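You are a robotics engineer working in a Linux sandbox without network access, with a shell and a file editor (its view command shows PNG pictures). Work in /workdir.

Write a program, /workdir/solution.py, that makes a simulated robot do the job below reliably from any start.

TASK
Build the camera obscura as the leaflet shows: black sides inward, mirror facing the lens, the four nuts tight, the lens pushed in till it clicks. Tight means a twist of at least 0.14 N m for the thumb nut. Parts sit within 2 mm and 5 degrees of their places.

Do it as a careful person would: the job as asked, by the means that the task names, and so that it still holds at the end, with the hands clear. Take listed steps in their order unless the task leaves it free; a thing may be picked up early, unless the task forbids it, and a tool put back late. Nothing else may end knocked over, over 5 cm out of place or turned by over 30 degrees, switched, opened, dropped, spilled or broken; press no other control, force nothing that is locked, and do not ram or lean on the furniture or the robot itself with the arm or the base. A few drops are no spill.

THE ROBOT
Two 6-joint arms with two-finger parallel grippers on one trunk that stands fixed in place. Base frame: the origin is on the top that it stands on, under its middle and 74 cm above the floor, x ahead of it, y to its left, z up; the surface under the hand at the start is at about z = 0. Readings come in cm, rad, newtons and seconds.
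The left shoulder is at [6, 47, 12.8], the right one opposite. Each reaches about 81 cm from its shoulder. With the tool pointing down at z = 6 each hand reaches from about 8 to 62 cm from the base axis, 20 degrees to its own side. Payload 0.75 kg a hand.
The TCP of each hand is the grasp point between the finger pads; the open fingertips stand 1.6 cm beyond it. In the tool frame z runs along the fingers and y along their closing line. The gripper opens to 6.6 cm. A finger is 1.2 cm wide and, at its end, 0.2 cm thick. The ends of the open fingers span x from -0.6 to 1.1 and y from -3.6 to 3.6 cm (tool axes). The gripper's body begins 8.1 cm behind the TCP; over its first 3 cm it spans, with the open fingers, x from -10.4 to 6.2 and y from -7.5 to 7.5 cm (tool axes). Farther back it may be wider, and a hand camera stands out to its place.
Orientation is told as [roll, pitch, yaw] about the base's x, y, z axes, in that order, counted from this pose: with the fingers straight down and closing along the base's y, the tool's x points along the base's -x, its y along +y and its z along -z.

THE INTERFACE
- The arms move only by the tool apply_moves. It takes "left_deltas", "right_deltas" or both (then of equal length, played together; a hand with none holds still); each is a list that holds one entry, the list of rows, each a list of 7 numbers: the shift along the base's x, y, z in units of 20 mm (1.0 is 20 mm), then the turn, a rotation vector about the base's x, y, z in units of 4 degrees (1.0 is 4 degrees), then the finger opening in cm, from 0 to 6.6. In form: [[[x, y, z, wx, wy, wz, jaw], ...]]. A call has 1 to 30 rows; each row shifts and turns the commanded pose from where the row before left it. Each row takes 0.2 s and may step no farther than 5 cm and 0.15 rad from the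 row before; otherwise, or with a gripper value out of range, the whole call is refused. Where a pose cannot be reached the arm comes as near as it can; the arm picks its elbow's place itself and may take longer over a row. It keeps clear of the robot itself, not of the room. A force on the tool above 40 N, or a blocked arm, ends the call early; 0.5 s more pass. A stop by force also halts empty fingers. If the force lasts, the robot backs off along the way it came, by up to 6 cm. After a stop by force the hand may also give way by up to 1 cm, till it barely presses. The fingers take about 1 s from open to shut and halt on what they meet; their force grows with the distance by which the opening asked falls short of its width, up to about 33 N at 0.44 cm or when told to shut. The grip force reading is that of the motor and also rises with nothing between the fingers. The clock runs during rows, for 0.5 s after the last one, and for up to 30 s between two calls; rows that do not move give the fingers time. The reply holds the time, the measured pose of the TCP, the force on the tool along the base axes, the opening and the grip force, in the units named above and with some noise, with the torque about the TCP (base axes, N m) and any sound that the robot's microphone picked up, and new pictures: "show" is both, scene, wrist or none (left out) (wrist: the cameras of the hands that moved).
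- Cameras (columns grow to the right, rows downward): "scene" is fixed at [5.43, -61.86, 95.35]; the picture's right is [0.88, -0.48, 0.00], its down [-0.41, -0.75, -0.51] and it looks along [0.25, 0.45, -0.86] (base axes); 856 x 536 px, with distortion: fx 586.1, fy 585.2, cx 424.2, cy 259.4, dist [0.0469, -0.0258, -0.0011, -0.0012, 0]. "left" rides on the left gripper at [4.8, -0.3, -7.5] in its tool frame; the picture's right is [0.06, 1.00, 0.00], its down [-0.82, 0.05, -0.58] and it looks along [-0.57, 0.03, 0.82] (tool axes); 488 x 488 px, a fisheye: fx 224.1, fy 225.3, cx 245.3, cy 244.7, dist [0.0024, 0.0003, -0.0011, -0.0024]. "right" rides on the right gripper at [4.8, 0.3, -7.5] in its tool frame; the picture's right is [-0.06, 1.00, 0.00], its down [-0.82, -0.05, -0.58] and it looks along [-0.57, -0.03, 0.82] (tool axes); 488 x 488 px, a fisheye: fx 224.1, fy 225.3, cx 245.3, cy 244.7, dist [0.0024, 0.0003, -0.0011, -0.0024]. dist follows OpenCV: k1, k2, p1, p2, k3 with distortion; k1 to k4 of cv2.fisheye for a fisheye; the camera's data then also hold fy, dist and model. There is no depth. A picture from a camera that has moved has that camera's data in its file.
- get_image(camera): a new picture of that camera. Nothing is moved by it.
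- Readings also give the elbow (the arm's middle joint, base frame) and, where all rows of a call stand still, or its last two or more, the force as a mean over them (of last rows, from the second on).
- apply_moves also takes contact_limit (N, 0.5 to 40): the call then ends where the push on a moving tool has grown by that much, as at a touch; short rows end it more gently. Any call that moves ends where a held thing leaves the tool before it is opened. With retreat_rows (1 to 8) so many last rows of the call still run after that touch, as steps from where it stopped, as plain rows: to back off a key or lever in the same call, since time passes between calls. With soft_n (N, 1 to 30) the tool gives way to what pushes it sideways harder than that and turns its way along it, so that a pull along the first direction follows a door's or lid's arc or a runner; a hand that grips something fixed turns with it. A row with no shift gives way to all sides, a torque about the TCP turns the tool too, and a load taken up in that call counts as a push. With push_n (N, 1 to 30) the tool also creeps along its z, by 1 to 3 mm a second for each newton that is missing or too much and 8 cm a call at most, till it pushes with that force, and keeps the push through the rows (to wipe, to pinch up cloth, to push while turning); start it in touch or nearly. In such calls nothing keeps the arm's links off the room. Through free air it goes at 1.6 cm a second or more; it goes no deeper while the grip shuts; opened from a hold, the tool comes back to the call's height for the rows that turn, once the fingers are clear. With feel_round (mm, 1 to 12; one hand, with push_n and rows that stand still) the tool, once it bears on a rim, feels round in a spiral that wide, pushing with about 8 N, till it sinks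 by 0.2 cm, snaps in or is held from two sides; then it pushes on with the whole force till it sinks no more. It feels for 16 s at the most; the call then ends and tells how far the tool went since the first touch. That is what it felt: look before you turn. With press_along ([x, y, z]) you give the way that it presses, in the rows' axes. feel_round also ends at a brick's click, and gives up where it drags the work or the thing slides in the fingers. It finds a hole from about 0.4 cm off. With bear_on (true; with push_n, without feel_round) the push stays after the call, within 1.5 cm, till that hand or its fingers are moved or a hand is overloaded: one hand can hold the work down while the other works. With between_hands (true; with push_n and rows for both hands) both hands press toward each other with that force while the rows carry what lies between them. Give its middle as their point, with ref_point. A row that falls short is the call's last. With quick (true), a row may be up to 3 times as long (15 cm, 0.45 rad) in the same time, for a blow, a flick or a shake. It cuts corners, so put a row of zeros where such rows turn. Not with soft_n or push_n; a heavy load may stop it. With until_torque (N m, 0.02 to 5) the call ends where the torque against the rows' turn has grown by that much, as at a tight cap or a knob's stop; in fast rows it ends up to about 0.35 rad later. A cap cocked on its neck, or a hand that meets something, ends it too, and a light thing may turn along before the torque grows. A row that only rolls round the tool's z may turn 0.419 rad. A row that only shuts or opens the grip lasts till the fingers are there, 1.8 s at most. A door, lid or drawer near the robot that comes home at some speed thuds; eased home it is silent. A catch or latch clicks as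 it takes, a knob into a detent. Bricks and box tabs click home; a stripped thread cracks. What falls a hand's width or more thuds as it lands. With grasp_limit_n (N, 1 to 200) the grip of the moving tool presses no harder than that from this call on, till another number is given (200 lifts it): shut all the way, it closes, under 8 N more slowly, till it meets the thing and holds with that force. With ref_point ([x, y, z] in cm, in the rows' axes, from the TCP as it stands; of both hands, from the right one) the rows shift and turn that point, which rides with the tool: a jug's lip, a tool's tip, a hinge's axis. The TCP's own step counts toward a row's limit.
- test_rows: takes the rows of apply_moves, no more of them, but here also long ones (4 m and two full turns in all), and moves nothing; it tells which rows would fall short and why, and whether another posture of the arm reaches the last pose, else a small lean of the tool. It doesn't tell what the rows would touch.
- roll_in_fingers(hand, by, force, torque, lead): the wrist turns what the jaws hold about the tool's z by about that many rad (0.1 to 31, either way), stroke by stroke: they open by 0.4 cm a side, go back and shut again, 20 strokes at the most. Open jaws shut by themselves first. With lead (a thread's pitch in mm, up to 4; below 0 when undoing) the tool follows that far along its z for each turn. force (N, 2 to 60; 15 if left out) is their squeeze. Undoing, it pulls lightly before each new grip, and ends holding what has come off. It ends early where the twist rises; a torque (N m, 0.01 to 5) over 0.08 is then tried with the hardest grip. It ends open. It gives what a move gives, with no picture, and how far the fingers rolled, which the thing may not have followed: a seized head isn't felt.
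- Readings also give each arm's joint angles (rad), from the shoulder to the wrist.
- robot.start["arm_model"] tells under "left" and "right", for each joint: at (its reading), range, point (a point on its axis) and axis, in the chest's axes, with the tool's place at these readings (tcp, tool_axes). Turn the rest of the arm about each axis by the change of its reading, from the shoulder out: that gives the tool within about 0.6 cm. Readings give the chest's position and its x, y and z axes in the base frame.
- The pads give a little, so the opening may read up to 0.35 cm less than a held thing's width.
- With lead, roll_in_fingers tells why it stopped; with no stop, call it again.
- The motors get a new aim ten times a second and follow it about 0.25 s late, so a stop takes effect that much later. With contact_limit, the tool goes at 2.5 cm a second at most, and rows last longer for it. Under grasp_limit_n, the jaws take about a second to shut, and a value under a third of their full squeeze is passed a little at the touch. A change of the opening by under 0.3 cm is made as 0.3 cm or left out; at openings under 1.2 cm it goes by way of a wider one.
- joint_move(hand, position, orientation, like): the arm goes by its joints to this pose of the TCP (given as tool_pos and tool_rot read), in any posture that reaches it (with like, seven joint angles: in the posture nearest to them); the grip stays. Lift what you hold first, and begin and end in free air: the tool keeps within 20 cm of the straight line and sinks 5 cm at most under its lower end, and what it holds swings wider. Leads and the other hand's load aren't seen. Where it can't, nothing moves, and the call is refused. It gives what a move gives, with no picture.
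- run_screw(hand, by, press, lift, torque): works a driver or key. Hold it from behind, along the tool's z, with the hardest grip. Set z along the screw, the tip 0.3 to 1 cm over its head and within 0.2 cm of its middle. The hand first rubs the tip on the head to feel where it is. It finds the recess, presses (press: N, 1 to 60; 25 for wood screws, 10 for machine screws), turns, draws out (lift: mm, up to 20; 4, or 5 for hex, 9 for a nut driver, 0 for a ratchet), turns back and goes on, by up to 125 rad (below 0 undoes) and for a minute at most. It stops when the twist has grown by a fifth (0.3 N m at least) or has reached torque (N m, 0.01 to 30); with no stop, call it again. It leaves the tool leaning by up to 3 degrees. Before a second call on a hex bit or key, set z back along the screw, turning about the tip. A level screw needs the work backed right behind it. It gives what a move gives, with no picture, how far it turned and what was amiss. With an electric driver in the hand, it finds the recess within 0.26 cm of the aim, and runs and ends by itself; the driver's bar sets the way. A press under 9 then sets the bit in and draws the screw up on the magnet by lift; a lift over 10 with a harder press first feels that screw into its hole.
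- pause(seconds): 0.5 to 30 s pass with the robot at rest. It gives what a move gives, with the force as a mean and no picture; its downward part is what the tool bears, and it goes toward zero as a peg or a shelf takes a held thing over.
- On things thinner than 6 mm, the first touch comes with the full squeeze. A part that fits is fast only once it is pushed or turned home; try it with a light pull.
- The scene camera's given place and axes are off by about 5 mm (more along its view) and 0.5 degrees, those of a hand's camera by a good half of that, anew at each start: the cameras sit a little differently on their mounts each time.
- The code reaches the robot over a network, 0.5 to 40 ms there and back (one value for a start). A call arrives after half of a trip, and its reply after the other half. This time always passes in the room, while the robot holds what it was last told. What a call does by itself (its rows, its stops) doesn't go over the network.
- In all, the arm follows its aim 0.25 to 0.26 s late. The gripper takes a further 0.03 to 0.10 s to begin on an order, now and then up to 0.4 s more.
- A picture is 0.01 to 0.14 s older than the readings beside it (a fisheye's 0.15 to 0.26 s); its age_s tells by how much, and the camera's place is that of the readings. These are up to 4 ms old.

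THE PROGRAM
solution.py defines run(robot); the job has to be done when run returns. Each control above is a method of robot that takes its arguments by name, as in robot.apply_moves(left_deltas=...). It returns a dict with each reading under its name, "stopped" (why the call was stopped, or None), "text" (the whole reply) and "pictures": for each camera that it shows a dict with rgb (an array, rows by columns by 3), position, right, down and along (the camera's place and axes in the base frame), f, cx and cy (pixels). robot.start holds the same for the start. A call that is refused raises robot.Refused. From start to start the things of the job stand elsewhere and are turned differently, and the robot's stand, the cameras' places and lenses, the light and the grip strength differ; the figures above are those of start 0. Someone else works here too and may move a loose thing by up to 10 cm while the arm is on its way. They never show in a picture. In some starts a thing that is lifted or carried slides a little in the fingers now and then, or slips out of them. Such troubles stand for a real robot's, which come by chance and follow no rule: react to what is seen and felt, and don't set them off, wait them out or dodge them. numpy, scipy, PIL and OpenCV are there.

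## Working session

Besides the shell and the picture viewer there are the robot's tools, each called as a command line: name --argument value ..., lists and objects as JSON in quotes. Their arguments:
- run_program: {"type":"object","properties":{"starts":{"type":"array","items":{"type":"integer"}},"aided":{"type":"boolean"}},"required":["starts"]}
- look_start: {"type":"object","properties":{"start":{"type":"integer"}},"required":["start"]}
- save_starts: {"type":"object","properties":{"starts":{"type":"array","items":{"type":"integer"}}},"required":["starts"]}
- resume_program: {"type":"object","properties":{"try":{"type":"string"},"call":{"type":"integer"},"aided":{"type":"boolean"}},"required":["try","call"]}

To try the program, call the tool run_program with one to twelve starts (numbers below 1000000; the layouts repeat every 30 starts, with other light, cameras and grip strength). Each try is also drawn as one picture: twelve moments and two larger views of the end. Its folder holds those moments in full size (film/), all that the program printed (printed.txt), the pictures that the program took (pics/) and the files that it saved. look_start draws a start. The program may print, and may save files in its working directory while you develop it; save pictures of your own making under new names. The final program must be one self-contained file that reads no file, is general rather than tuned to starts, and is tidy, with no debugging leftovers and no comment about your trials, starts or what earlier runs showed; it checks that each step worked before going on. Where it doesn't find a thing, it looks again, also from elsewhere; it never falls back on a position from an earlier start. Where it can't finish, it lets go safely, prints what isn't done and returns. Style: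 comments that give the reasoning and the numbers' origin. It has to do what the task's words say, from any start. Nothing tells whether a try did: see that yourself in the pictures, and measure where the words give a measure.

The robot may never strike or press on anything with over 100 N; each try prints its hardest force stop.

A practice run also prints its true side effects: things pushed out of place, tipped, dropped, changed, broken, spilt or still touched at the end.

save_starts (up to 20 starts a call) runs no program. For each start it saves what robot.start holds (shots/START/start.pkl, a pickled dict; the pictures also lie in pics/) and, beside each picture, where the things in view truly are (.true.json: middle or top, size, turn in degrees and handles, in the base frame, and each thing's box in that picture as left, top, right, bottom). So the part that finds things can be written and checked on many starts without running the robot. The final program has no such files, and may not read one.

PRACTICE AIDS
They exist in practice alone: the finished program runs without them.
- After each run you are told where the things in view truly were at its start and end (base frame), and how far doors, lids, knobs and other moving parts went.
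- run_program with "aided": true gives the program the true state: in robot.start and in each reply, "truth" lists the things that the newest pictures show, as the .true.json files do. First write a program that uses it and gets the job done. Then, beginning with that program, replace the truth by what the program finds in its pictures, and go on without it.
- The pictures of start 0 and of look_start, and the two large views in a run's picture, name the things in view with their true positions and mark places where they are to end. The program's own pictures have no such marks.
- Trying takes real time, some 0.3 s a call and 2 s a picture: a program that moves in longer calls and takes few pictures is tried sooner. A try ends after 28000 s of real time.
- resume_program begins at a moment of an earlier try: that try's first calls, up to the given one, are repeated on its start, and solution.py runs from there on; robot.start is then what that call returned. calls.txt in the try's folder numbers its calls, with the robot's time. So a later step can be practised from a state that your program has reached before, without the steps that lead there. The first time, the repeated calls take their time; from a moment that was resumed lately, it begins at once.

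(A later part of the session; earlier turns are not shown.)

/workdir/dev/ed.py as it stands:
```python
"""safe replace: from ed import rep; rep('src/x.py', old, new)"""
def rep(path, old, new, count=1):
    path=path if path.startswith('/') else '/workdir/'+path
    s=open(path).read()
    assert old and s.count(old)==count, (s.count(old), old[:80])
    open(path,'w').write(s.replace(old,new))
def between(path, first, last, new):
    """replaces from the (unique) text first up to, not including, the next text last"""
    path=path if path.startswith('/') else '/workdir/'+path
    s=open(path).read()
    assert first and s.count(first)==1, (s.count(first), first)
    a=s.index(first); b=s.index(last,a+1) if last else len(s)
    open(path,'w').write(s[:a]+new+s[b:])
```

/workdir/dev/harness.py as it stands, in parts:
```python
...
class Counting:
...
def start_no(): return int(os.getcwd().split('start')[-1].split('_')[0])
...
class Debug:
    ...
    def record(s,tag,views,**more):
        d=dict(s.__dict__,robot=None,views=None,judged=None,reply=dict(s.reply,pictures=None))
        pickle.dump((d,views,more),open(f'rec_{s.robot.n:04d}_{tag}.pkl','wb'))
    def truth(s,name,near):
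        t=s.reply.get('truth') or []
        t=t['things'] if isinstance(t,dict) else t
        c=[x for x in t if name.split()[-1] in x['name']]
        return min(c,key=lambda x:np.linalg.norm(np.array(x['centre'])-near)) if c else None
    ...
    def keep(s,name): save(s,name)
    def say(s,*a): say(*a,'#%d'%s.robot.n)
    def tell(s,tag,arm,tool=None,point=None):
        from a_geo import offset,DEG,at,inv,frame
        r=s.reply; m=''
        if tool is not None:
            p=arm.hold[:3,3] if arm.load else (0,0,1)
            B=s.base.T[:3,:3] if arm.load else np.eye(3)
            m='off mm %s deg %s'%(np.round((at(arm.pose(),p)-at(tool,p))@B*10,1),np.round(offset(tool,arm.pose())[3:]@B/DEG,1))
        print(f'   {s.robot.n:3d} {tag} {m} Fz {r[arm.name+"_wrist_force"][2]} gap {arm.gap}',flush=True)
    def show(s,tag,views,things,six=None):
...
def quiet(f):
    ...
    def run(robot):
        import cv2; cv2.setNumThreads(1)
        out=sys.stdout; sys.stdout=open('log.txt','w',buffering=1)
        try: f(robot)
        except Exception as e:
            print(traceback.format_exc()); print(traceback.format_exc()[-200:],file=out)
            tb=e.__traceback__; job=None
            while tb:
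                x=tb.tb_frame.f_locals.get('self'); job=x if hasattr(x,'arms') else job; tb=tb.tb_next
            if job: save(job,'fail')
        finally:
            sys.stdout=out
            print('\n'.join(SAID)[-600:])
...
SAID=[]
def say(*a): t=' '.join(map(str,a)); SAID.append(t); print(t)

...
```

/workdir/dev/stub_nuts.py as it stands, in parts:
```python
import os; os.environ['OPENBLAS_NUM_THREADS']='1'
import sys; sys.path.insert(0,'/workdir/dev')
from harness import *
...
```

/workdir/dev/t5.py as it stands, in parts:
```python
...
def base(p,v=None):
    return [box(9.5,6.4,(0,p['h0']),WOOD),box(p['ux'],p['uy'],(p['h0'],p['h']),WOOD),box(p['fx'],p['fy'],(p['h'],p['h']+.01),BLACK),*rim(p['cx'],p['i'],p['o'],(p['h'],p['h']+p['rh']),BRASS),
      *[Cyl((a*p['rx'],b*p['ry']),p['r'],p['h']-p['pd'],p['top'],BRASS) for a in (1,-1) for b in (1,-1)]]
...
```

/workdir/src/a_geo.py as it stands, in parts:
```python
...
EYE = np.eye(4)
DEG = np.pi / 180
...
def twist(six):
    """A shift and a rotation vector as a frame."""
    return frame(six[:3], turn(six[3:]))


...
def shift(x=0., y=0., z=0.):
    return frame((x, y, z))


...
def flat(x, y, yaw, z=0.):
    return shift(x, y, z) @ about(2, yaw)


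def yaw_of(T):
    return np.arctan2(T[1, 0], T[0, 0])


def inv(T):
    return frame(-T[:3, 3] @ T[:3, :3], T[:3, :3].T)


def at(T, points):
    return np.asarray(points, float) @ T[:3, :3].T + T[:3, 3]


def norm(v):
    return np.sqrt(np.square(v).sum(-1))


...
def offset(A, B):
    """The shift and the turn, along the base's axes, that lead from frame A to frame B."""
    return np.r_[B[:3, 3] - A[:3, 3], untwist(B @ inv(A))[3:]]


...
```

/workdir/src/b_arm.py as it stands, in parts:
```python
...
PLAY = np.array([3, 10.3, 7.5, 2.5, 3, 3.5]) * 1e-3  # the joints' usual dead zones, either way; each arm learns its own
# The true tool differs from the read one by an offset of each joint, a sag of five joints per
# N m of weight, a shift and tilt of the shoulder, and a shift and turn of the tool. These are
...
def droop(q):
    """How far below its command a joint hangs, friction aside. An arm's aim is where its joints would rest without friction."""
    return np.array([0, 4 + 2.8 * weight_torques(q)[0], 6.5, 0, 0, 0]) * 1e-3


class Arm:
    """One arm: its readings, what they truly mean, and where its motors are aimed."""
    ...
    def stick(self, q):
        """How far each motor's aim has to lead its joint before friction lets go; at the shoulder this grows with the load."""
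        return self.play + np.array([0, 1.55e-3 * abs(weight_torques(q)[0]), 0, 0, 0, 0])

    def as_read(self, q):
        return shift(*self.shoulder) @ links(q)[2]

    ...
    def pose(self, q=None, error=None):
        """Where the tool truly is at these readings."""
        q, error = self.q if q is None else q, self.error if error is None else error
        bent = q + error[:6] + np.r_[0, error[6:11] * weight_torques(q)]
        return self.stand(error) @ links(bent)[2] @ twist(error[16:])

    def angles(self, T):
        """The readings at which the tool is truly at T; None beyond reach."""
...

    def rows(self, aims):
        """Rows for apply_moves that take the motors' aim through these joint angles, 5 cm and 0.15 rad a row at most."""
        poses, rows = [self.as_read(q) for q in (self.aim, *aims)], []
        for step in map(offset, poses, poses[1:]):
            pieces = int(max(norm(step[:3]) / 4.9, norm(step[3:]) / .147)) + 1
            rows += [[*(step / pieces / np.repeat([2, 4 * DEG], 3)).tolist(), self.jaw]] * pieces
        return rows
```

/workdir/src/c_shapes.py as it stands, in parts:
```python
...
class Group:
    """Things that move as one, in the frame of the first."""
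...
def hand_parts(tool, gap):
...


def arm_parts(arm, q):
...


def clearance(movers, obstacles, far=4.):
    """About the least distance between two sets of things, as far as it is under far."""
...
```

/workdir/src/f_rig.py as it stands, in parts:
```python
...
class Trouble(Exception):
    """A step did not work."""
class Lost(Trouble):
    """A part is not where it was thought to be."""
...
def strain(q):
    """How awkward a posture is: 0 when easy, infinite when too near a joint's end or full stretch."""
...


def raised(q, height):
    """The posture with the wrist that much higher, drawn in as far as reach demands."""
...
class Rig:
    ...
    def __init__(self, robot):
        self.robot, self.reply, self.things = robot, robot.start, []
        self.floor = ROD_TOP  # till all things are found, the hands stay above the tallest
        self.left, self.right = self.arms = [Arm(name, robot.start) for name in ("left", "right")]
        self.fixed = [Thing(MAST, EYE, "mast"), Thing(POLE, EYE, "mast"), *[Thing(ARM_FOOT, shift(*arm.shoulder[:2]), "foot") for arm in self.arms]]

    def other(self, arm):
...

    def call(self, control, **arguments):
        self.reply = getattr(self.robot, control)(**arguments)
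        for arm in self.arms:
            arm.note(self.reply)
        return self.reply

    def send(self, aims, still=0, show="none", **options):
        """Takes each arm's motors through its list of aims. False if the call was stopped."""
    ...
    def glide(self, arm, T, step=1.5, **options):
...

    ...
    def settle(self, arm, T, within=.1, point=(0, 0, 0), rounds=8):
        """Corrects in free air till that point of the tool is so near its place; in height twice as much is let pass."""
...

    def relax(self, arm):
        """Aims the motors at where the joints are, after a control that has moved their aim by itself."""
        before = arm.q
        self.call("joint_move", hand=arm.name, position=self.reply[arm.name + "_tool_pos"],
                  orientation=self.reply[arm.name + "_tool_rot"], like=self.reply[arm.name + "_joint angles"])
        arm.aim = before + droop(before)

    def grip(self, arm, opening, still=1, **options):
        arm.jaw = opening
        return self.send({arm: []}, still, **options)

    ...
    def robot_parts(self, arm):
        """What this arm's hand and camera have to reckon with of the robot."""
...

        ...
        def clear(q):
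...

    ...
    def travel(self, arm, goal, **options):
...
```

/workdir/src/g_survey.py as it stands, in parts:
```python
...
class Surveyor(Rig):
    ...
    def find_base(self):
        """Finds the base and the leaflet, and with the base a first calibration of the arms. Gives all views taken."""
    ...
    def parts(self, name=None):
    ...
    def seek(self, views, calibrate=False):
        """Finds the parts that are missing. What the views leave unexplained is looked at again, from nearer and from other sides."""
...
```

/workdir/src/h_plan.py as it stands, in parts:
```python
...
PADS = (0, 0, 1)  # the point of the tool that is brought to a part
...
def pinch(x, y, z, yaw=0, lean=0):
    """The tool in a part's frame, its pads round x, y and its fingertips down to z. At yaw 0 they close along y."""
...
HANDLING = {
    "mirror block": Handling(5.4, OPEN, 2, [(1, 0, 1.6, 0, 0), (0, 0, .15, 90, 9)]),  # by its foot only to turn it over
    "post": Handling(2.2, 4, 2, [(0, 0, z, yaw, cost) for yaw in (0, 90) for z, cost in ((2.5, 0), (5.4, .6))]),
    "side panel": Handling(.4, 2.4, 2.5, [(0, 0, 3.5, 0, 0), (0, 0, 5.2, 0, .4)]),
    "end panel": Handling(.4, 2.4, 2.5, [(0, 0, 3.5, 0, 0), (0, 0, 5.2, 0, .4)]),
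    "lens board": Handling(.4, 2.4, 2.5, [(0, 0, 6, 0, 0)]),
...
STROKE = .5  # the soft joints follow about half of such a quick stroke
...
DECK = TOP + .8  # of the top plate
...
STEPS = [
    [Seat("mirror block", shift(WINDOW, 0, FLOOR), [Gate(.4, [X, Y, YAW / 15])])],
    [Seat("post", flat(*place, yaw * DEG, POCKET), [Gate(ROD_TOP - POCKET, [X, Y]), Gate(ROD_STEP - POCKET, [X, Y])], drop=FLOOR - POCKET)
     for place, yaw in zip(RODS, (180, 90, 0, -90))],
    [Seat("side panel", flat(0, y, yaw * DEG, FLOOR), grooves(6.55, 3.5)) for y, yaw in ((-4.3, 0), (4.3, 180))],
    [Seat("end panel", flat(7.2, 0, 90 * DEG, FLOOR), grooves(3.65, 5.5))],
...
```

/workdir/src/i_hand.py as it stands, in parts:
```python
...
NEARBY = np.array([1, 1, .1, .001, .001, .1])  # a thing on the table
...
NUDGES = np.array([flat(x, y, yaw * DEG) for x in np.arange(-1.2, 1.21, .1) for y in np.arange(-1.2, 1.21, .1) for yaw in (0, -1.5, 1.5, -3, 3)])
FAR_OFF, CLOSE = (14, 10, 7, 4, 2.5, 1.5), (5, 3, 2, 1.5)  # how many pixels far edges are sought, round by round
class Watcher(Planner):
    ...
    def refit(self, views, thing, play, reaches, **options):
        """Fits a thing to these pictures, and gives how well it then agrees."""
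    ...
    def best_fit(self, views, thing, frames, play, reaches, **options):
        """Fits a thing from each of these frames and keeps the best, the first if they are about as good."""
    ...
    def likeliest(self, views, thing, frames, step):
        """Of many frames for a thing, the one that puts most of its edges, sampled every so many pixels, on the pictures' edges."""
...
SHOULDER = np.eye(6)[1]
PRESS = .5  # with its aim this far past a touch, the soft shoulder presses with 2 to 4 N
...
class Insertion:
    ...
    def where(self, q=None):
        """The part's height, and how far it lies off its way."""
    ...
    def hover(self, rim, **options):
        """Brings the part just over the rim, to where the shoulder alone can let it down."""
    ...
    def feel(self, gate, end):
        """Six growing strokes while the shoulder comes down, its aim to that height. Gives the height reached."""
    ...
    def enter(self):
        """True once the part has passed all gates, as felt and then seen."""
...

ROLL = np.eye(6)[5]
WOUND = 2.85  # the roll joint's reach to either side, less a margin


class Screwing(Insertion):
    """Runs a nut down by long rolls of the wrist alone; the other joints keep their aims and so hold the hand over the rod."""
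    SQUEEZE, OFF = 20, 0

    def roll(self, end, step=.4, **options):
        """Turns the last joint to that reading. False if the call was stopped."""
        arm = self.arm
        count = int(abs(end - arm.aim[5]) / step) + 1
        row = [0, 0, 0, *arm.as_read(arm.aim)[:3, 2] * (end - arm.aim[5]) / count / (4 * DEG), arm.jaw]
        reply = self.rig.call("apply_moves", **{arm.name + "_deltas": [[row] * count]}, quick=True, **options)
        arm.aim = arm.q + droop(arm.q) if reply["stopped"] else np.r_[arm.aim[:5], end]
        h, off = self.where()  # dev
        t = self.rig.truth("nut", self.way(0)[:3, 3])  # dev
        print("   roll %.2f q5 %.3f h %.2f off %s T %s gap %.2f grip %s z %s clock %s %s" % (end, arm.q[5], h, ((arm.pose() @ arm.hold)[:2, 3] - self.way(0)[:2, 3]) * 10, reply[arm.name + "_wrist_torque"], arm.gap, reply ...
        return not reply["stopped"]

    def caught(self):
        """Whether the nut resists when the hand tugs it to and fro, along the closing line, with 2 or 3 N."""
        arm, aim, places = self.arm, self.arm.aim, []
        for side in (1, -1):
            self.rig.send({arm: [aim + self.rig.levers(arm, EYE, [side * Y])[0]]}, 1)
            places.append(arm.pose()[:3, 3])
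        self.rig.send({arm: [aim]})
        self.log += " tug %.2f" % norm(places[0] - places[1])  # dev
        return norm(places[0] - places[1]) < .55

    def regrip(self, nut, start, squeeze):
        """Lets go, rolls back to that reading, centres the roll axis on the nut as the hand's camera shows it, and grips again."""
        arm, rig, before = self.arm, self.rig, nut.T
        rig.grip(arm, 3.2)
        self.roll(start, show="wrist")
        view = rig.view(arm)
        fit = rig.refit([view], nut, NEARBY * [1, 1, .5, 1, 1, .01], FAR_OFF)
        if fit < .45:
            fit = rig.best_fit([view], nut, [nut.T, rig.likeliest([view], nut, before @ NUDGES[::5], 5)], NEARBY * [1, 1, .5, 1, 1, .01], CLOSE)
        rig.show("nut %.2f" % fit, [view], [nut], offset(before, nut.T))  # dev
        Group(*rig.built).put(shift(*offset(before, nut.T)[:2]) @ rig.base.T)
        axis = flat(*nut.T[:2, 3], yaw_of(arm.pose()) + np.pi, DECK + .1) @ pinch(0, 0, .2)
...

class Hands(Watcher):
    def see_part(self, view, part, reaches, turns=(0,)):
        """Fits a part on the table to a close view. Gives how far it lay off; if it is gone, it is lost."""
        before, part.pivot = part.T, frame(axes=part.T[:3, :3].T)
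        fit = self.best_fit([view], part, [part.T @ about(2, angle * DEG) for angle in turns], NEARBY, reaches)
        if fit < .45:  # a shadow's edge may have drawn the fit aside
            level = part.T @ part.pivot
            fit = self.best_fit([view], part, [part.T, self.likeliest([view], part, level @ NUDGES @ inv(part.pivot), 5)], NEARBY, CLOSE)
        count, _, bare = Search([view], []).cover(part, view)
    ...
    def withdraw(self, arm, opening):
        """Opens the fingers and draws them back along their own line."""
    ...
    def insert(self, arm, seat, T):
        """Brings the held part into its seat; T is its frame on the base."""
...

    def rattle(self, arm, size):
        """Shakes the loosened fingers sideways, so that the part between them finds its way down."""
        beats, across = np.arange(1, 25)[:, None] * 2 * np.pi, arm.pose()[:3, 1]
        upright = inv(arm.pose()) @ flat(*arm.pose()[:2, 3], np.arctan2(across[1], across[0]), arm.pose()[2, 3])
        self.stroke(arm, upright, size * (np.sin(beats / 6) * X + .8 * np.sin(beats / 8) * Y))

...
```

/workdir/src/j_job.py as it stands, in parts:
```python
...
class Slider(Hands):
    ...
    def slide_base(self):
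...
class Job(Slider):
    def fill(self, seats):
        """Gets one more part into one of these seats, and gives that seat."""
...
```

```bash
cd /workdir; cat > /tmp/p1.py <<'E'
import sys; sys.path.insert(0,'/workdir/dev')
from ed import *
rep('src/b_arm.py','''# The true tool differs''','''STIFFNESS = np.array([170, 170, 420, 55, 90, 20])  # the N m with which a joint pushes for each rad that it lags its aim
# The true tool differs''')
rep('src/b_arm.py','''    def rows(self, aims):''','''    def bearing(self, q, point, force):
        """The aim with which that point of the tool, kept in this posture by what it touches, pushes with this force."""
        levers = np.array([at(self.pose(q + step), point) - at(self.pose(q), point) for step in 1e-5 * np.eye(6)]) / 1e-3
        return q + levers @ force / STIFFNESS + np.clip(levers @ force / .3, -1, 1) * self.stick(q)

    def rows(self, aims):''')
rep('src/f_rig.py','''        self.robot, self.reply, self.things = robot, robot.start, []
''','''        self.robot, self.reply, self.things, self.clicks = robot, robot.start, [], 0
''')
rep('src/f_rig.py','''        self.reply = getattr(self.robot, control)(**arguments)
''','''        self.reply = getattr(self.robot, control)(**arguments)
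        self.clicks += "click" in self.reply["text"]
        if "heard" in self.reply["text"]: self.say(*[line for line in self.reply["text"].split("\\n") if "heard" in line])  # dev
''')
between('src/f_rig.py','    def relax(self, arm):','    def grip(self','')
between('src/i_hand.py','ROLL = np.eye(6)[5]','class Hands(Watcher):','''WOUND = 2.85  # the roll joint's reach to either side, less a margin
PITCH = .07  # of the rods' thread
THREAD = .45  # how far above the plate a nut takes the thread, so it is down after some six and a half turns
TIGHT = .14


class Screwing(Insertion):
    """Runs a nut down by long rolls of the wrist alone; the other joints keep their aims and so hold the hand over the rod."""
    SQUEEZE, RISE = 12, .05  # dev

    def roll(self, end, step=.4, **options):
        """Turns the last joint to that reading. False if the call was stopped."""
        arm = self.arm
        count = min(int(abs(end - arm.aim[5]) / step) + 1, 30)
        row = [0, 0, 0, *arm.as_read(arm.aim)[:3, 2] * (end - arm.aim[5]) / count / (4 * DEG), arm.jaw]
        reply = self.rig.call("apply_moves", **{arm.name + "_deltas": [[row] * count]}, quick=True, **options)
        arm.aim = arm.q + droop(arm.q) if reply["stopped"] else np.r_[arm.aim[:5], end]
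        t = self.rig.truth("nut", self.way(0)[:3, 3])  # dev
        print("   roll %.2f q5 %.3f h %.2f off %s T %s gap %.2f grip %s z %s clock %s %s" % (end, arm.q[5], self.where()[0], ((arm.pose() @ arm.hold)[:2, 3] - self.way(0)[:2, 3]) * 10, reply[arm.name + "_wrist_torque"], arm.gap, reply[arm.name + "_grip_force"], t and (t["centre"][2], t["yaw"], t["tilt"]), reply["clock"], (reply["stopped"] or "")[:70]), flush=True)  # dev
        return not reply["stopped"]

    def caught(self):
        """Whether the nut resists when the hand tugs it to and fro, along the closing line, with 2 or 3 N."""
        arm, aim, places = self.arm, self.arm.aim, []
        for side in (1, -1):
            self.rig.send({arm: [aim + self.rig.levers(arm, EYE, [side * Y])[0]]}, 1)
            places.append(arm.pose()[:3, 3])
        self.rig.send({arm: [aim]})
        self.log += " tug %.2f" % norm(places[0] - places[1])  # dev
        return norm(places[0] - places[1]) < 1.1 * STROKE

    def see_nut(self, view):
        """Fits the nut, and with it the build, to the hand's own picture. False if it does not show."""
        rig, nut, play = self.rig, self.arm.load, NEARBY * [1, 1, .2, 1, 1, .01]
        before = nut.T = self.way(self.height)
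        fit = rig.refit([view], nut, play, FAR_OFF)
        if fit < .45:
            fit = rig.best_fit([view], nut, [nut.T, rig.likeliest([view], nut, before @ NUDGES[::5], 5)], play, CLOSE)
        rig.show("nut %.2f" % fit, [view], [nut], offset(before, nut.T))  # dev
        rig.record("nut", [view])  # dev
        if fit > .25:
            Group(*rig.built).put(shift(*offset(before, nut.T)[:2]) @ rig.base.T)
        return fit > .25

    def regrip(self, start, squeeze):
        """Lets go, rolls back to that reading, centres the roll axis on the nut and grips again, with so many newtons."""
        arm, rig = self.arm, self.rig
        for _ in range(3):
            rig.grip(arm, 3.2)
            self.roll(start, show="wrist")
            view = rig.view(arm)
            if not self.see_nut(view):  # from higher up the whole build shows
                rig.glide(arm, shift(z=3) @ arm.pose())
                rig.see_nut_build(arm)
                self.see_nut(rig.view(arm))
            axis = flat(*self.way(0)[:2, 3], yaw_of(arm.pose()) + np.pi, DECK + .1) @ pinch(0, 0, .2)
            rig.settle(arm, axis @ twist(arm.error[16:] * [1, 1, 0, 1, 1, 0]), .08, PADS, 4)
            rig.send({arm: [arm.q]})
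            print("   nut in tool", at(inv(arm.pose()), self.way(self.height)[:3, 3]), "tips %.2f" % (at(arm.pose(), (0, 0, TIP))[2] - DECK))  # dev
            rig.grip(arm, 0, grasp_limit_n=squeeze)
            if abs(arm.gap - HANDLING["nut"].width) < .13:
                return
        raise Lost(arm.load)

    def tighten(self):
        """Turns on in small steps with the hardest grip. True once the twist is enough, False if the nut still runs.

        The reading holds 0.02 N m of friction and scatters by 0.03, so four readings are averaged. The pads slip at about 0.2.
        """
        arm, twists = self.arm, []
        self.regrip(0, 200)
        for _ in range(14):
            self.roll(arm.aim[5] + .04, .015)
            twists.append(-self.rig.reply[arm.name + "_wrist_torque"] @ arm.pose()[:3, 2])
            if len(twists) >= 4 and not .045 < np.mean(twists[-4:]) < TIGHT + .05:
                break
        self.log += " T" + "".join(" %.0f" % (100 * t) for t in twists[-4:])  # dev
        self.rig.send({arm: [arm.q]})
        return np.mean(twists[-4:]) > TIGHT + .02

    def run_down(self):
        """Stroke after stroke till the nut is tight. A light grip gives way where the roll is a little off centre and so
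        leaves the base in place; the last strokes are slower and firmer, so that the nut's landing is felt."""
        self.arm.width = 0  # the fingers open and shut on it from now on
        for stroke in range(16):
            self.height = max(0, THREAD - PITCH * stroke * WOUND / np.pi)
            if stroke < 5:
                self.regrip(-WOUND, 6)
                self.roll(WOUND)
                continue
            self.regrip(-WOUND, self.SQUEEZE)
            self.log += " s%d" % stroke  # dev
            if (not self.roll(WOUND, .2, until_torque=self.RISE, show="scene") or stroke > 6) and self.tighten():
                return
        raise Trouble("a nut does not get tight")

    def run(self):
        arm, gate = self.arm, self.seat.gates[0]
        self.hover(gate.level)
        if self.feel(gate, gate.level - PRESS) > gate.level - .15:
            self.feel(gate, gate.level - PRESS - .1)
        self.rig.send({arm: [arm.q + SHOULDER * arm.stick(arm.q)]})
        self.roll(WOUND, .3)
        self.rig.send({arm: [arm.q]})
        if not self.caught():
            self.roll(-WOUND, .3)
            return False
        try:
            self.run_down()
        finally:
            self.rig.grip(arm, 3.2, grasp_limit_n=200)
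        return True


class LevelInsertion(Insertion):
    """For the lens, which goes in level: all joints bring it forward, and the soft wrist keeps the push light."""

    def lowered(self, q, height):
        way = self.rig.base.T[:3, :3] @ self.seat.out * (height - self.where(q)[0])
        return self.arm.angles(shift(*way) @ self.arm.pose(q))

    def stroke(self, ways, path):
        self.rig.stroke(self.arm, self.arm.hold, ways, path, joints=(0, 2, 3, 4, 5), weight=(.7, 1, 1, 1, 2, 2))

    def run(self):
        ok = self.enter()
        self.rig.say("enter", ok, self.log)  # dev
        if not ok:
            return False
        arm, rig, clicks = self.arm, self.rig, self.rig.clicks
        rig.send({arm: [arm.q]})
        rig.hold_down(rig.other(arm))
        entry, way = arm.q, rig.base.T[:3, :3] @ -self.seat.out
        for force in (6, 10, 14, 18, 22, 26, 30, 34):
            aim = arm.bearing(self.lowered(entry, self.where()[0] - .1), arm.hold[:3, 3], force * way)
            rig.send({arm: np.linspace(arm.aim, aim, 4)[1:]}, 3, "scene")
            r = rig.reply  # dev
            print("push", force, "h %.2f" % self.where()[0], self.where()[1] * [10, 10, 10, 57, 57, 57], "dq", (arm.aim - arm.q) * 1000, r[arm.name + "_wrist_force"], r[arm.name + "_wrist_torque"], rig.truth("base", rig.base.middle), flush=True)  # dev
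            rig.say("p", force, "h %.2f" % self.where()[0], (np.array(r[arm.name + "_wrist_force"]) @ rig.base.T[:3, :3]).round())  # dev
            if rig.clicks > clicks or self.where()[0] < -.8:
                break
        for one in (arm, rig.other(arm)):
            rig.send({one: np.linspace(one.aim, one.q, 4)[1:]})
        rig.withdraw(rig.other(arm), 0)
        return True


''')
rep('src/i_hand.py','''    def rattle(self, arm, size):''','''    def see_nut_build(self, arm):
        self.send({arm: []}, 2, "wrist")
        view, build = self.view(arm), Group(*self.built)
        self.best_fit([view], build, [build.T, self.likeliest([view], build, build.T @ NUDGES, 12)], NEARBY, FAR_OFF)

    def hold_down(self, arm):
        """Presses on the top plate with shut fingers: left to itself, the build slides at about 15 N."""
        spots = [(7.1, 0, DECK), (-3.65, 3, DECK), (-3.65, -3, DECK), (3.5, 4.7, DECK), (3.5, -4.7, DECK)]
        spots = spots if self.parts("top plate")[0] in self.built else [(2, 0, FLOOR)]  # dev
        choices = []
        for spot, yaw, lean in itertools.product(spots, range(0, 360, 30), (0, 15, -15, 30, -30)):
            tool = self.base.T @ pinch(*spot, yaw, lean)
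            above = arm.angles(shift(z=2) @ tool)
            choices.append((strain(arm.angles(tool)) + strain(above) + (lean / 20) ** 2, tool, above))
        arm.jaw = 0
        self.grip(arm, 0)
        for cost, tool, above in sorted(choices, key=lambda choice: choice[0]):
            blades, palm = hand_parts(tool, 0)
            others = [thing for thing in self.things if thing.name not in ("top plate", "base")]
            if cost < np.inf and clearance([blades], others) > .6 and clearance([palm, arm_parts(arm, above)[1]], others + self.robot_parts(arm)) > 2.5:
                self.travel(arm, raised(above, 4))
                self.settle(arm, shift(z=1) @ tool, .15, (0, 0, TIP), 4)
                self.glide(arm, shift(z=-.3) @ tool, .3, free=False)
                self.send({arm: np.linspace(arm.aim, arm.bearing(arm.q, (0, 0, TIP), np.array([0, 0, -18])), 5)[1:]}, 2)
                self.say("hold %.1f" % cost, self.reply[arm.name + "_wrist_force"])  # dev
                self.tell("hold", arm, tool)  # dev
                return
        self.say("no hold")  # dev

    def rattle(self, arm, size):''')
rep('src/i_hand.py','twists.append(-self.rig.reply[arm.name + "_wrist_torque"] @ arm.pose()[:3, 2])','twists.append(-arm.pose()[:3, 2] @ self.rig.reply[arm.name + "_wrist_torque"])')
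rep('dev/harness.py',"job=x if hasattr(x,'arms') else job","job=x if 'arms' in getattr(x,'__dict__',()) else job")
E
python /tmp/p1.py; cd src; python -c "import j_job"; cd ..
cat > solution.py <<'E'
import os; os.environ['OPENBLAS_NUM_THREADS']='1'
import sys; sys.path.insert(0,'/workdir/dev')
from harness import *
from j_job import *
class J(Job,Debug): pass
def do(j,seats,count=None):
    seats=list(seats)
    for _ in range(count or len(seats)): seats.remove(j.fill(seats))
@quiet
def run(robot):
    j=J(Counting(robot)); j.seek(j.find_base(),calibrate=True); j.built=[j.base]; j.keep('survey')
    n=start_no(); j.slide_base()
    if n in (24,6,1,22):
        do(j,STEPS[1][2:]); do(j,STEPS[4]); j.keep('board'); SAID.clear(); do(j,STEPS[9])
    else:
        Screwing.SQUEEZE,Screwing.RISE={3:(10,.04),12:(15,.06),13:(12,.05)}[n]
        do(j,STEPS[1]); do(j,STEPS[5]); j.keep('plate'); SAID.clear()
        try: do(j,STEPS[6],2)
        except Trouble as e: say(e)
        j.keep('nuts'); do(j,STEPS[7]); do(j,STEPS[8])
E
cp solution.py dev/stub_late.py
```

```text
(no output)
```

run_program --starts '[24,6,1,22,3,12,13]' --aided true

```text
start 24: the program ran to its end; ended at 433 s after 162 calls; force stops 0; side effects: none; picture: runs/058_start24/film.png
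truly, at the start (base frame, cm): camera base middle [17.8, -8.7, 5.5], turned -102.0 degrees; mirror block middle [27.6, -45.2, 3.1], turned -94.0 degrees; grooved post middle [26.8, 5.2, 4.0], turned 148.0 degrees; grooved post middle [36.1, -16.0, 4.0], turned 80.0 degrees; grooved post middle [13.9, 19.2, 4.0], turned -11.0 degrees; grooved post middle [35.9, 9.7, 4.0], turned -45.0 degrees; side panel middle [7.9, 9.7, 4.6], turned -60.0 degrees; side panel middle [18.5, 13.3, 4.6], turned -90.0 degrees; end panel middle [26.6, 17.8, 4.6], turned -88.0 degrees; lens board middle [6.7, 29.8, 4.6], turned -56.0 degrees; top plate middle [21.8, -31.9, 1.4], turned -165.0 degrees; frosted screen middle [-4.3, -29.0, 0.7], turned -68.0 degrees; viewing hood middle [22.8, -59.9, 2.8], turned -81.0 degrees; thumb nut middle [37.3, -22.9, 0.6], turned 71.0 degrees; thumb nut middle [-1.7, -21.6, 0.6], turned 85.0 degrees; thumb nut middle [30.9, -19.6, 0.6], turned -100.0 degrees
truly, at the end (base frame, cm): camera base middle [17.6, -10.3, 5.5], turned -103.0 degrees; mirror block middle [27.6, -45.2, 3.1], turned -94.0 degrees; grooved post middle [26.8, 5.2, 4.0], turned 148.0 degrees; grooved post middle [23.4, -4.2, 5.4], turned 167.0 degrees; grooved post middle [13.9, 19.2, 4.0], turned -11.0 degrees; grooved post middle [15.0, -2.3, 5.4], turned -102.0 degrees; side panel middle [7.9, 9.7, 4.6], turned -60.0 degrees; side panel middle [18.7, 13.8, 4.6], turned -89.0 degrees; end panel middle [26.6, 17.8, 4.6], turned -88.0 degrees; lens board middle [19.2, -2.8, 5.6], turned 167.0 degrees; top plate middle [21.8, -31.9, 1.4], turned -165.0 degrees; frosted screen middle [-4.3, -29.0, 0.7], turned -68.0 degrees; thumb nut middle [3.1, -9.7, 0.6], turned 68.0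 degrees; thumb nut middle [37.3, -22.9, 0.6], turned 71.0 degrees; thumb nut middle [-1.7, -21.6, 0.6], turned 85.0 degrees; thumb nut middle [30.9, -19.6, 0.6], turned -100.0 degrees
enter True  1.05 0.86 0.51 seen 0.59 #148
no hold #150
p 6 h 0.14 [-0.  0.  3.] #151
p 10 h -0.09 [-21.  -2.   7.] #152
heard: snap #153
p 14 h -0.57 [-28.  -2.  11.] #153
p 18 h -1.32 [-28.  -1.  11.] #154
lens r 24 True  1.05 0.86 0.51 seen 0.59 h -1.28 #158
 ?0.55 [ 0  0 -1] [ 0 -1  0] 0.0 t91

start 6: the program ran to its end; ended at 441 s after 179 calls; force stops 0; side effects: none; picture: runs/058_start6/film.png
truly, at the start (base frame, cm): camera base middle [21.1, 21.5, 5.5], turned 61.0 degrees; mirror block middle [25.4, -22.6, 3.1], turned -98.0 degrees; grooved post middle [37.7, 28.0, 4.0], turned -172.0 degrees; grooved post middle [43.0, 64.2, 4.0], turned -109.0 degrees; grooved post middle [39.7, 22.1, 4.0], turned -142.0 degrees; grooved post middle [30.7, 46.4, 4.0], turned 35.0 degrees; side panel middle [24.2, 42.5, 4.6], turned -98.0 degrees; side panel middle [35.5, 38.1, 4.6], turned -88.0 degrees; end panel middle [41.0, 51.7, 4.6], turned -68.0 degrees; lens board middle [27.5, 54.3, 4.6], turned -82.0 degrees; top plate middle [23.5, -5.3, 1.4], turned 91.0 degrees; frosted screen middle [41.3, -25.4, 0.7], turned -27.0 degrees; viewing hood middle [51.1, -11.7, 2.8], turned 92.0 degrees; thumb nut middle [50.3, 37.4, 0.6], turned 34.0 degrees; thumb nut middle [41.9, 12.0, 0.6], turned -132.0 degrees; thumb nut middle [50.0, 20.3, 0.6], turned 33.0 degrees
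truly, at the end (base frame, cm): camera base middle [21.3, 23.0, 5.5], turned 55.0 degrees; mirror block middle [25.4, -22.6, 3.1], turned -98.0 degrees; grooved post middle [13.6, 19.6, 5.4], turned -35.0 degrees; grooved post middle [20.7, 14.6, 5.4], turned 55.0 degrees; grooved post middle [39.7, 22.1, 4.0], turned -142.0 degrees; grooved post middle [30.7, 46.4, 4.0], turned 35.0 degrees; side panel middle [24.2, 42.5, 4.6], turned -98.0 degrees; side panel middle [35.5, 38.1, 4.6], turned -88.0 degrees; end panel middle [41.0, 51.7, 4.6], turned -68.0 degrees; lens board middle [16.9, 16.7, 5.6], turned -35.0 degrees; top plate middle [23.5, -5.3, 1.4], turned 91.0 degrees; frosted screen middle [41.3, -25.4, 0.7], turned -27.0 degrees; viewing hood middle [51.1, -11.7, 2.8], turned 92.0 degrees; thumb nut middle [50.3, 37.4, 0.6], turned 34.0 degrees; thumb nut middle [41.9, 12.0, 0.6], turned -132.0 degrees; thumb nut middle [50.0, 20.3, 0.6], turned 33.0 degrees
enter False  1.04 0.85 0.34 seen 0.54 #158
lens l 53 False  1.04 0.85 0.34 seen 0.54 h 0.54 #158
enter True  0.80 seen 0.81 #165
no hold #167
p 6 h 0.39 [-2.  2.  1.] #168
p 10 h -0.03 [-14.  -3.   3.] #169
p 14 h -0.65 [-15.  -4.   2.] #170
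p 18 h -1.50 [-18.  -6.   3.] #171
lens l 51 True  0.80 seen 0.81 h -1.34 #175
 ?0.77 [-2 -1  0] [ 0 -1  1] 0.0 t91

start 1: the program ran to its end; ended at 537 s after 198 calls; force stops 0; side effects: obscura board is still touched; picture: runs/058_start1/film.png
truly, at the start (base frame, cm): camera base middle [26.7, -12.3, 5.5], turned -77.0 degrees; mirror block middle [25.4, -52.1, 3.1], turned -62.0 degrees; grooved post middle [38.7, -6.3, 4.0], turned -65.0 degrees; grooved post middle [36.5, 14.2, 4.0], turned -83.0 degrees; grooved post middle [27.3, 25.1, 4.0], turned 148.0 degrees; grooved post middle [45.6, 28.9, 4.0], turned -137.0 degrees; side panel middle [23.4, 8.7, 4.6], turned -114.0 degrees; side panel middle [33.0, 7.8, 4.6], turned -89.0 degrees; end panel middle [38.5, 22.2, 4.6], turned -112.0 degrees; lens board middle [10.9, 26.5, 4.6], turned -59.0 degrees; top plate middle [27.8, -34.0, 1.4], turned 20.0 degrees; frosted screen middle [36.0, -50.3, 0.7], turned 105.0 degrees; viewing hood middle [66.9, -45.8, 2.8], turned -74.0 degrees; thumb nut middle [50.5, -21.4, 0.6], turned 124.0 degrees; thumb nut middle [48.9, -4.5, 0.6], turned -63.0 degrees; thumb nut middle [46.8, -26.2, 0.6], turned 109.0 degrees
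truly, at the end (base frame, cm): camera base middle [16.6, -5.7, 5.5], turned -1.0 degrees; mirror block middle [25.4, -52.1, 3.1], turned -62.0 degrees; grooved post middle [9.3, -9.9, 5.4], turned -91.0 degrees; grooved post middle [36.5, 14.2, 4.0], turned -83.0 degrees; grooved post middle [9.5, -1.3, 5.4], turned -91.0 degrees; grooved post middle [45.6, 28.9, 4.0], turned -137.0 degrees; side panel middle [23.4, 8.7, 4.6], turned -114.0 degrees; side panel middle [33.0, 7.8, 4.6], turned -89.0 degrees; end panel middle [38.5, 22.2, 4.6], turned -112.0 degrees; lens board middle [8.9, -6.1, 13.3], turned -91.0 degrees; top plate middle [27.8, -34.0, 1.4], turned 20.0 degrees; viewing hood middle [66.9, -45.8, 2.8], turned -74.0 degrees; thumb nut middle [50.5, -21.4, 0.6], turned 124.0 degrees; thumb nut middle [48.9, -4.5, 0.6], turned -63.0 degrees; thumb nut middle [46.8, -26.2, 0.6], turned 109.0 degrees; thumb nut middle [37.8, -21.4, 0.6], turned 103.0 degrees
                          ~~~~~~~~~^^^^^^^^^^^^^^
  File "/workdir/src/f_rig.py", line 140, in line
    raise Trouble("a straight move is out of reach")
f_rig.Trouble: a straight move is out of reach

5
drag r 11 gap 0.0 #39
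LOST base [21. -9.  5.] #43
site (23 -12 -52) 40 -> (17 -5 -2) 10 far 18 #47
drag r 11 gap 0.0 #60
LOST base [19. -7.  6.] #64
site (20 -8 -31) 38 -> (17 -5 -1) 8 far 9 #67
drag r 7 gap 0.0 #83
site (17 -6 -1) 6 -> (17 -6 -1) 6 far 0 #87
post r 14 True  8.96 8.35 seen 8.36 h 0.42 #113
 ?0.66 [ 0 -1  5] [-1  0  0] 0.4 t1
 ?0.64 [ 0 -1  2] [0 0 0] 0.0 t0
post l 15 True  9.03 8.25 seen 8.21 h 0.56 #147
 ?0.80 [0 0 0] [0 0 0] 0.0 t0
lens l 9 False  7.88 7.76 7.72 7.69 7.64 h 7.64 #177
lens l 3 False  7.76 7.64 7.61 h 7.61 #185
lens l 4 False  7.62 7.57 7.59 7.62 h 7.62 #198

start 22: the program ran to its end; ended at 348 s after 122 calls; force stops 0; side effects: none; picture: runs/058_start22/film.png
truly, at the start (base frame, cm): camera base middle [15.9, 0.6, 5.5], turned 0.0 degrees; mirror block middle [13.9, -32.3, 3.1], turned -84.0 degrees; grooved post middle [45.7, 40.5, 4.0], turned 173.0 degrees; grooved post middle [30.2, 17.1, 4.0], turned 37.0 degrees; grooved post middle [25.5, 19.2, 4.0], turned -46.0 degrees; grooved post middle [33.5, 12.5, 4.0], turned -161.0 degrees; side panel middle [13.2, 25.8, 4.6], turned -92.0 degrees; side panel middle [27.1, 30.3, 4.6], turned -86.0 degrees; end panel middle [29.0, 42.5, 4.6], turned -100.0 degrees; lens board middle [-1.2, 31.2, 4.6], turned -108.0 degrees; top plate middle [12.8, -16.8, 1.4], turned -86.0 degrees; frosted screen middle [26.0, -14.5, 0.7], turned 113.0 degrees; viewing hood middle [43.0, -28.7, 2.8], turned 121.0 degrees; thumb nut middle [-4.9, 10.2, 0.6], turned 40.0 degrees; thumb nut middle [20.5, 15.3, 0.6], turned -112.0 degrees; thumb nut middle [-1.5, -10.5, 0.6], turned 83.0 degrees
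truly, at the end (base frame, cm): camera base middle [15.6, 0.9, 5.5], turned -2.0 degrees; mirror block middle [13.9, -32.3, 3.1], turned -84.0 degrees; grooved post middle [45.7, 40.5, 4.0], turned 173.0 degrees; grooved post middle [8.3, -3.1, 5.4], turned -3.0 degrees; grooved post middle [25.5, 19.2, 4.0], turned -46.0 degrees; grooved post middle [8.6, 5.5, 5.4], turned -92.0 degrees; side panel middle [13.2, 25.8, 4.6], turned -92.0 degrees; side panel middle [27.1, 30.3, 4.6], turned -86.0 degrees; end panel middle [29.0, 42.5, 4.6], turned -100.0 degrees; lens board middle [8.0, 1.3, 5.6], turned -92.0 degrees; top plate middle [12.8, -16.8, 1.4], turned -86.0 degrees; frosted screen middle [26.0, -14.5, 0.7], turned 113.0 degrees; viewing hood middle [43.0, -28.7, 2.8], turned 121.0 degrees; thumb nut middle [-4.9, 10.2, 0.6], turned 40.0 degrees; thumb nut middle [20.5, 15.3, 0.6], turned -112.0 degrees; thumb nut middle [-1.5, -10.5, 0.6], turned 83.0 degrees
^
  File "/workdir/src/h_plan.py", line 224, in next_carry
    raise Trouble("there is no way to bring the " + part.name + " to its seat")
f_rig.Trouble: there is no way to bring the lens to its seat

start 3: the program ran to its end; ended at 1066 s after 504 calls; force stops 0; side effects: none; picture: runs/058_start3/film.png
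truly, at the start (base frame, cm): camera base middle [18.8, -1.8, 5.5], turned -87.0 degrees; mirror block middle [19.6, -34.3, 3.1], turned -83.0 degrees; grooved post middle [35.3, 26.0, 4.0], turned -70.0 degrees; grooved post middle [15.1, 27.5, 4.0], turned 111.0 degrees; grooved post middle [40.4, 22.2, 4.0], turned 61.0 degrees; grooved post middle [8.1, 29.2, 4.0], turned -19.0 degrees; side panel middle [15.0, 16.2, 4.6], turned -57.0 degrees; side panel middle [25.0, 18.9, 4.6], turned -59.0 degrees; end panel middle [32.1, 33.5, 4.6], turned -93.0 degrees; lens board middle [21.3, 36.1, 4.6], turned -104.0 degrees; top plate middle [1.9, -16.2, 1.4], turned -72.0 degrees; frosted screen middle [30.0, -49.8, 0.7], turned -44.0 degrees; viewing hood middle [41.3, 0.1, 2.8], turned 3.0 degrees; thumb nut middle [36.3, 8.0, 0.6], turned 74.0 degrees; thumb nut middle [47.6, -18.1, 0.6], turned -162.0 degrees; thumb nut middle [40.3, -35.9, 0.6], turned 31.0 degrees
truly, at the end (base frame, cm): camera base middle [17.2, -1.8, 5.5], turned -119.0 degrees; mirror block middle [19.6, -34.3, 3.1], turned -83.0 degrees; grooved post middle [9.9, -6.0, 5.4], turned -29.0 degrees; grooved post middle [16.9, 6.6, 5.4], turned -119.0 degrees; grooved post middle [24.4, 2.5, 5.4], turned 151.0 degrees; side panel middle [15.0, 16.2, 4.6], turned -57.0 degrees; side panel middle [25.0, 18.9, 4.6], turned -59.0 degrees; end panel middle [32.1, 33.5, 4.6], turned -93.0 degrees; top plate middle [17.2, -1.7, 10.8], turned -119.0 degrees; frosted screen middle [16.2, -3.5, 10.9], turned -119.0 degrees; viewing hood middle [16.2, -3.4, 12.9], turned -119.0 degrees; thumb nut middle [24.4, 2.4, 10.8], turned -128.0 degrees; thumb nut middle [47.6, -18.1, 0.6], turned -162.0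 degrees; thumb nut middle [40.3, -35.9, 0.6], turned 31.0 degrees; thumb nut middle [17.5, -10.2, 10.8], turned -94.0 degrees; lens barrel middle [28.8, -34.8, 2.6], turned 39.0 degrees
nut r 1 True  0.58 tug 0.32 s5 s6 T 17 17 23 23 h 0.10 #334
 ?0.61 [2 1 3] [0 1 0] -0.0 t0
nut l 2 True  0.53 tug 0.10 s5 s6 T 14 19 25 25 h 0.38 #434
 ?0.78 [-1 -1  4] [ 0 -1  0] -0.0 t0
scre r 1 True  -0.01 seen 0.04 h -0.01 #456
 ?0.86 [0 0 0] [0 0 0] 0.0 t0
hood r 16 False  0.69 0.38 0.31 0.20 0.12 0.24 0.24 h 0.24 #490
hood r 12 True  0.66 0.11 seen 0.11 h 0.08 #500
 ?0.80 [0 1 0] [ 0  0 -1] -0.1 t0

start 12: the program ran to its end; ended at 234 s after 43 calls; force stops 0; side effects: none; picture: runs/058_start12/film.png
truly, at the start (base frame, cm): camera base middle [25.2, -5.9, 5.5], turned -78.0 degrees; mirror block middle [27.7, -47.7, 3.1], turned -73.0 degrees; grooved post middle [37.1, 1.3, 4.0], turned -100.0 degrees; grooved post middle [44.8, 23.4, 4.0], turned -30.0 degrees; grooved post middle [22.5, 42.1, 4.0], turned -7.0 degrees; grooved post middle [39.0, 29.1, 4.0], turned 87.0 degrees; side panel middle [20.5, 13.2, 4.6], turned -120.0 degrees; side panel middle [34.3, 15.7, 4.6], turned -90.0 degrees; end panel middle [24.7, 34.6, 4.6], turned -86.0 degrees; lens board middle [8.6, 19.6, 4.6], turned -108.0 degrees; top plate middle [22.9, -28.0, 1.4], turned 95.0 degrees; frosted screen middle [-1.8, -32.6, 0.7], turned 177.0 degrees; viewing hood middle [41.5, -21.2, 2.8], turned 55.0 degrees; thumb nut middle [27.8, 20.4, 0.6], turned -120.0 degrees; thumb nut middle [47.6, -35.4, 0.6], turned -128.0 degrees; thumb nut middle [8.3, -9.7, 0.6], turned 155.0 degrees
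truly, at the end (base frame, cm): camera base middle [25.2, -5.9, 5.5], turned -78.0 degrees; mirror block middle [27.7, -47.7, 3.1], turned -73.0 degrees; grooved post middle [37.1, 1.3, 4.0], turned -100.0 degrees; grooved post middle [44.8, 23.4, 4.0], turned -30.0 degrees; grooved post middle [22.5, 42.1, 4.0], turned -7.0 degrees; grooved post middle [39.0, 29.1, 4.0], turned 87.0 degrees; side panel middle [20.5, 13.2, 4.6], turned -120.0 degrees; side panel middle [34.3, 15.7, 4.6], turned -90.0 degrees; end panel middle [24.7, 34.6, 4.6], turned -86.0 degrees; lens board middle [8.6, 19.6, 4.6], turned -108.0 degrees; top plate middle [22.9, -28.0, 1.4], turned 95.0 degrees; frosted screen middle [-1.8, -32.6, 0.7], turned 177.0 degrees; viewing hood middle [41.5, -21.2, 2.8], turned 55.0 degrees; thumb nut middle [27.8, 20.4, 0.6], turned -120.0 degrees; thumb nut middle [47.6, -35.4, 0.6], turned -128.0 degrees; thumb nut middle [8.3, -9.7, 0.6], turned 155.0 degrees
~~~^^^^^^^^^^^^^^^^^^^^^^^^^^^^^^
  File "/workdir/src/g_survey.py", line 79, in seek
    raise Trouble("not found: " + ", ".join(kind.name for kind in lacking))
f_rig.Trouble: not found: screen, nut

start 13: the program ran to its end; ended at 1009 s after 485 calls; force stops 0; side effects: none; picture: runs/058_start13/film.png
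truly, at the start (base frame, cm): camera base middle [16.0, -11.1, 5.5], turned -6.0 degrees; mirror block middle [23.9, -50.3, 3.1], turned -64.0 degrees; grooved post middle [36.0, -4.0, 4.0], turned -18.0 degrees; grooved post middle [26.5, 20.8, 4.0], turned -115.0 degrees; grooved post middle [18.5, 25.7, 4.0], turned -41.0 degrees; grooved post middle [43.6, 16.3, 4.0], turned -134.0 degrees; side panel middle [20.3, 6.9, 4.6], turned -104.0 degrees; side panel middle [29.9, 6.5, 4.6], turned -64.0 degrees; end panel middle [25.8, 27.6, 4.6], turned -93.0 degrees; lens board middle [11.1, 25.2, 4.6], turned -94.0 degrees; top plate middle [24.4, -38.4, 1.4], turned 9.0 degrees; frosted screen middle [38.8, -57.5, 0.7], turned -40.0 degrees; viewing hood middle [45.3, -37.1, 2.8], turned -40.0 degrees; thumb nut middle [41.6, -18.4, 0.6], turned -87.0 degrees; thumb nut middle [32.4, -25.2, 0.6], turned 13.0 degrees; thumb nut middle [42.3, -4.5, 0.6], turned -127.0 degrees
truly, at the end (base frame, cm): camera base middle [15.5, -12.4, 5.5], turned -5.0 degrees; mirror block middle [23.9, -50.3, 3.1], turned -64.0 degrees; grooved post middle [23.0, -8.7, 5.4], turned 176.0 degrees; grooved post middle [22.3, -17.3, 5.4], turned 85.0 degrees; grooved post middle [8.7, -7.4, 5.4], turned -95.0 degrees; grooved post middle [7.9, -16.0, 5.4], turned -5.0 degrees; side panel middle [20.3, 6.9, 4.6], turned -104.0 degrees; side panel middle [29.9, 6.5, 4.6], turned -64.0 degrees; end panel middle [25.8, 27.6, 4.6], turned -93.0 degrees; lens board middle [11.1, 25.2, 4.6], turned -94.0 degrees; top plate middle [15.5, -12.3, 10.8], turned -5.0 degrees; frosted screen middle [17.5, -12.5, 10.9], turned -5.0 degrees; viewing hood middle [17.6, -12.5, 12.9], turned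 -5.0 degrees; thumb nut middle [8.7, -7.4, 10.8], turned 80.0 degrees; thumb nut middle [7.9, -16.0, 10.8], turned -95.0 degrees; thumb nut middle [42.3, -4.5, 0.6], turned -127.0 degrees
nut r 1 True  0.76 0.74 tug 0.26 s5 T 17 17 24 28 h 0.50 #330
 ?0.69 [-1 -3  2] [1 0 0] -0.0 t0
nut r 1 True  0.72 0.68 tug 0.02 s5 T 16 19 21 21 h 0.26 #421
 ?0.65 [-1 -3  3] [1 0 0] -0.0 t0
scre r 1 False  0.50 0.45 0.44 h 0.44 #444
scre r 2 True  0.54 0.18 seen 0.23 h 0.22 #458
 ?0.80 [0 0 0] [0 0 0] 0.0 t0
hood r 2 True  0.75 0.14 seen 0.12 h 0.10 #481
 ?0.65 [1 1 0] [0 0 0] -0.1 t0
```

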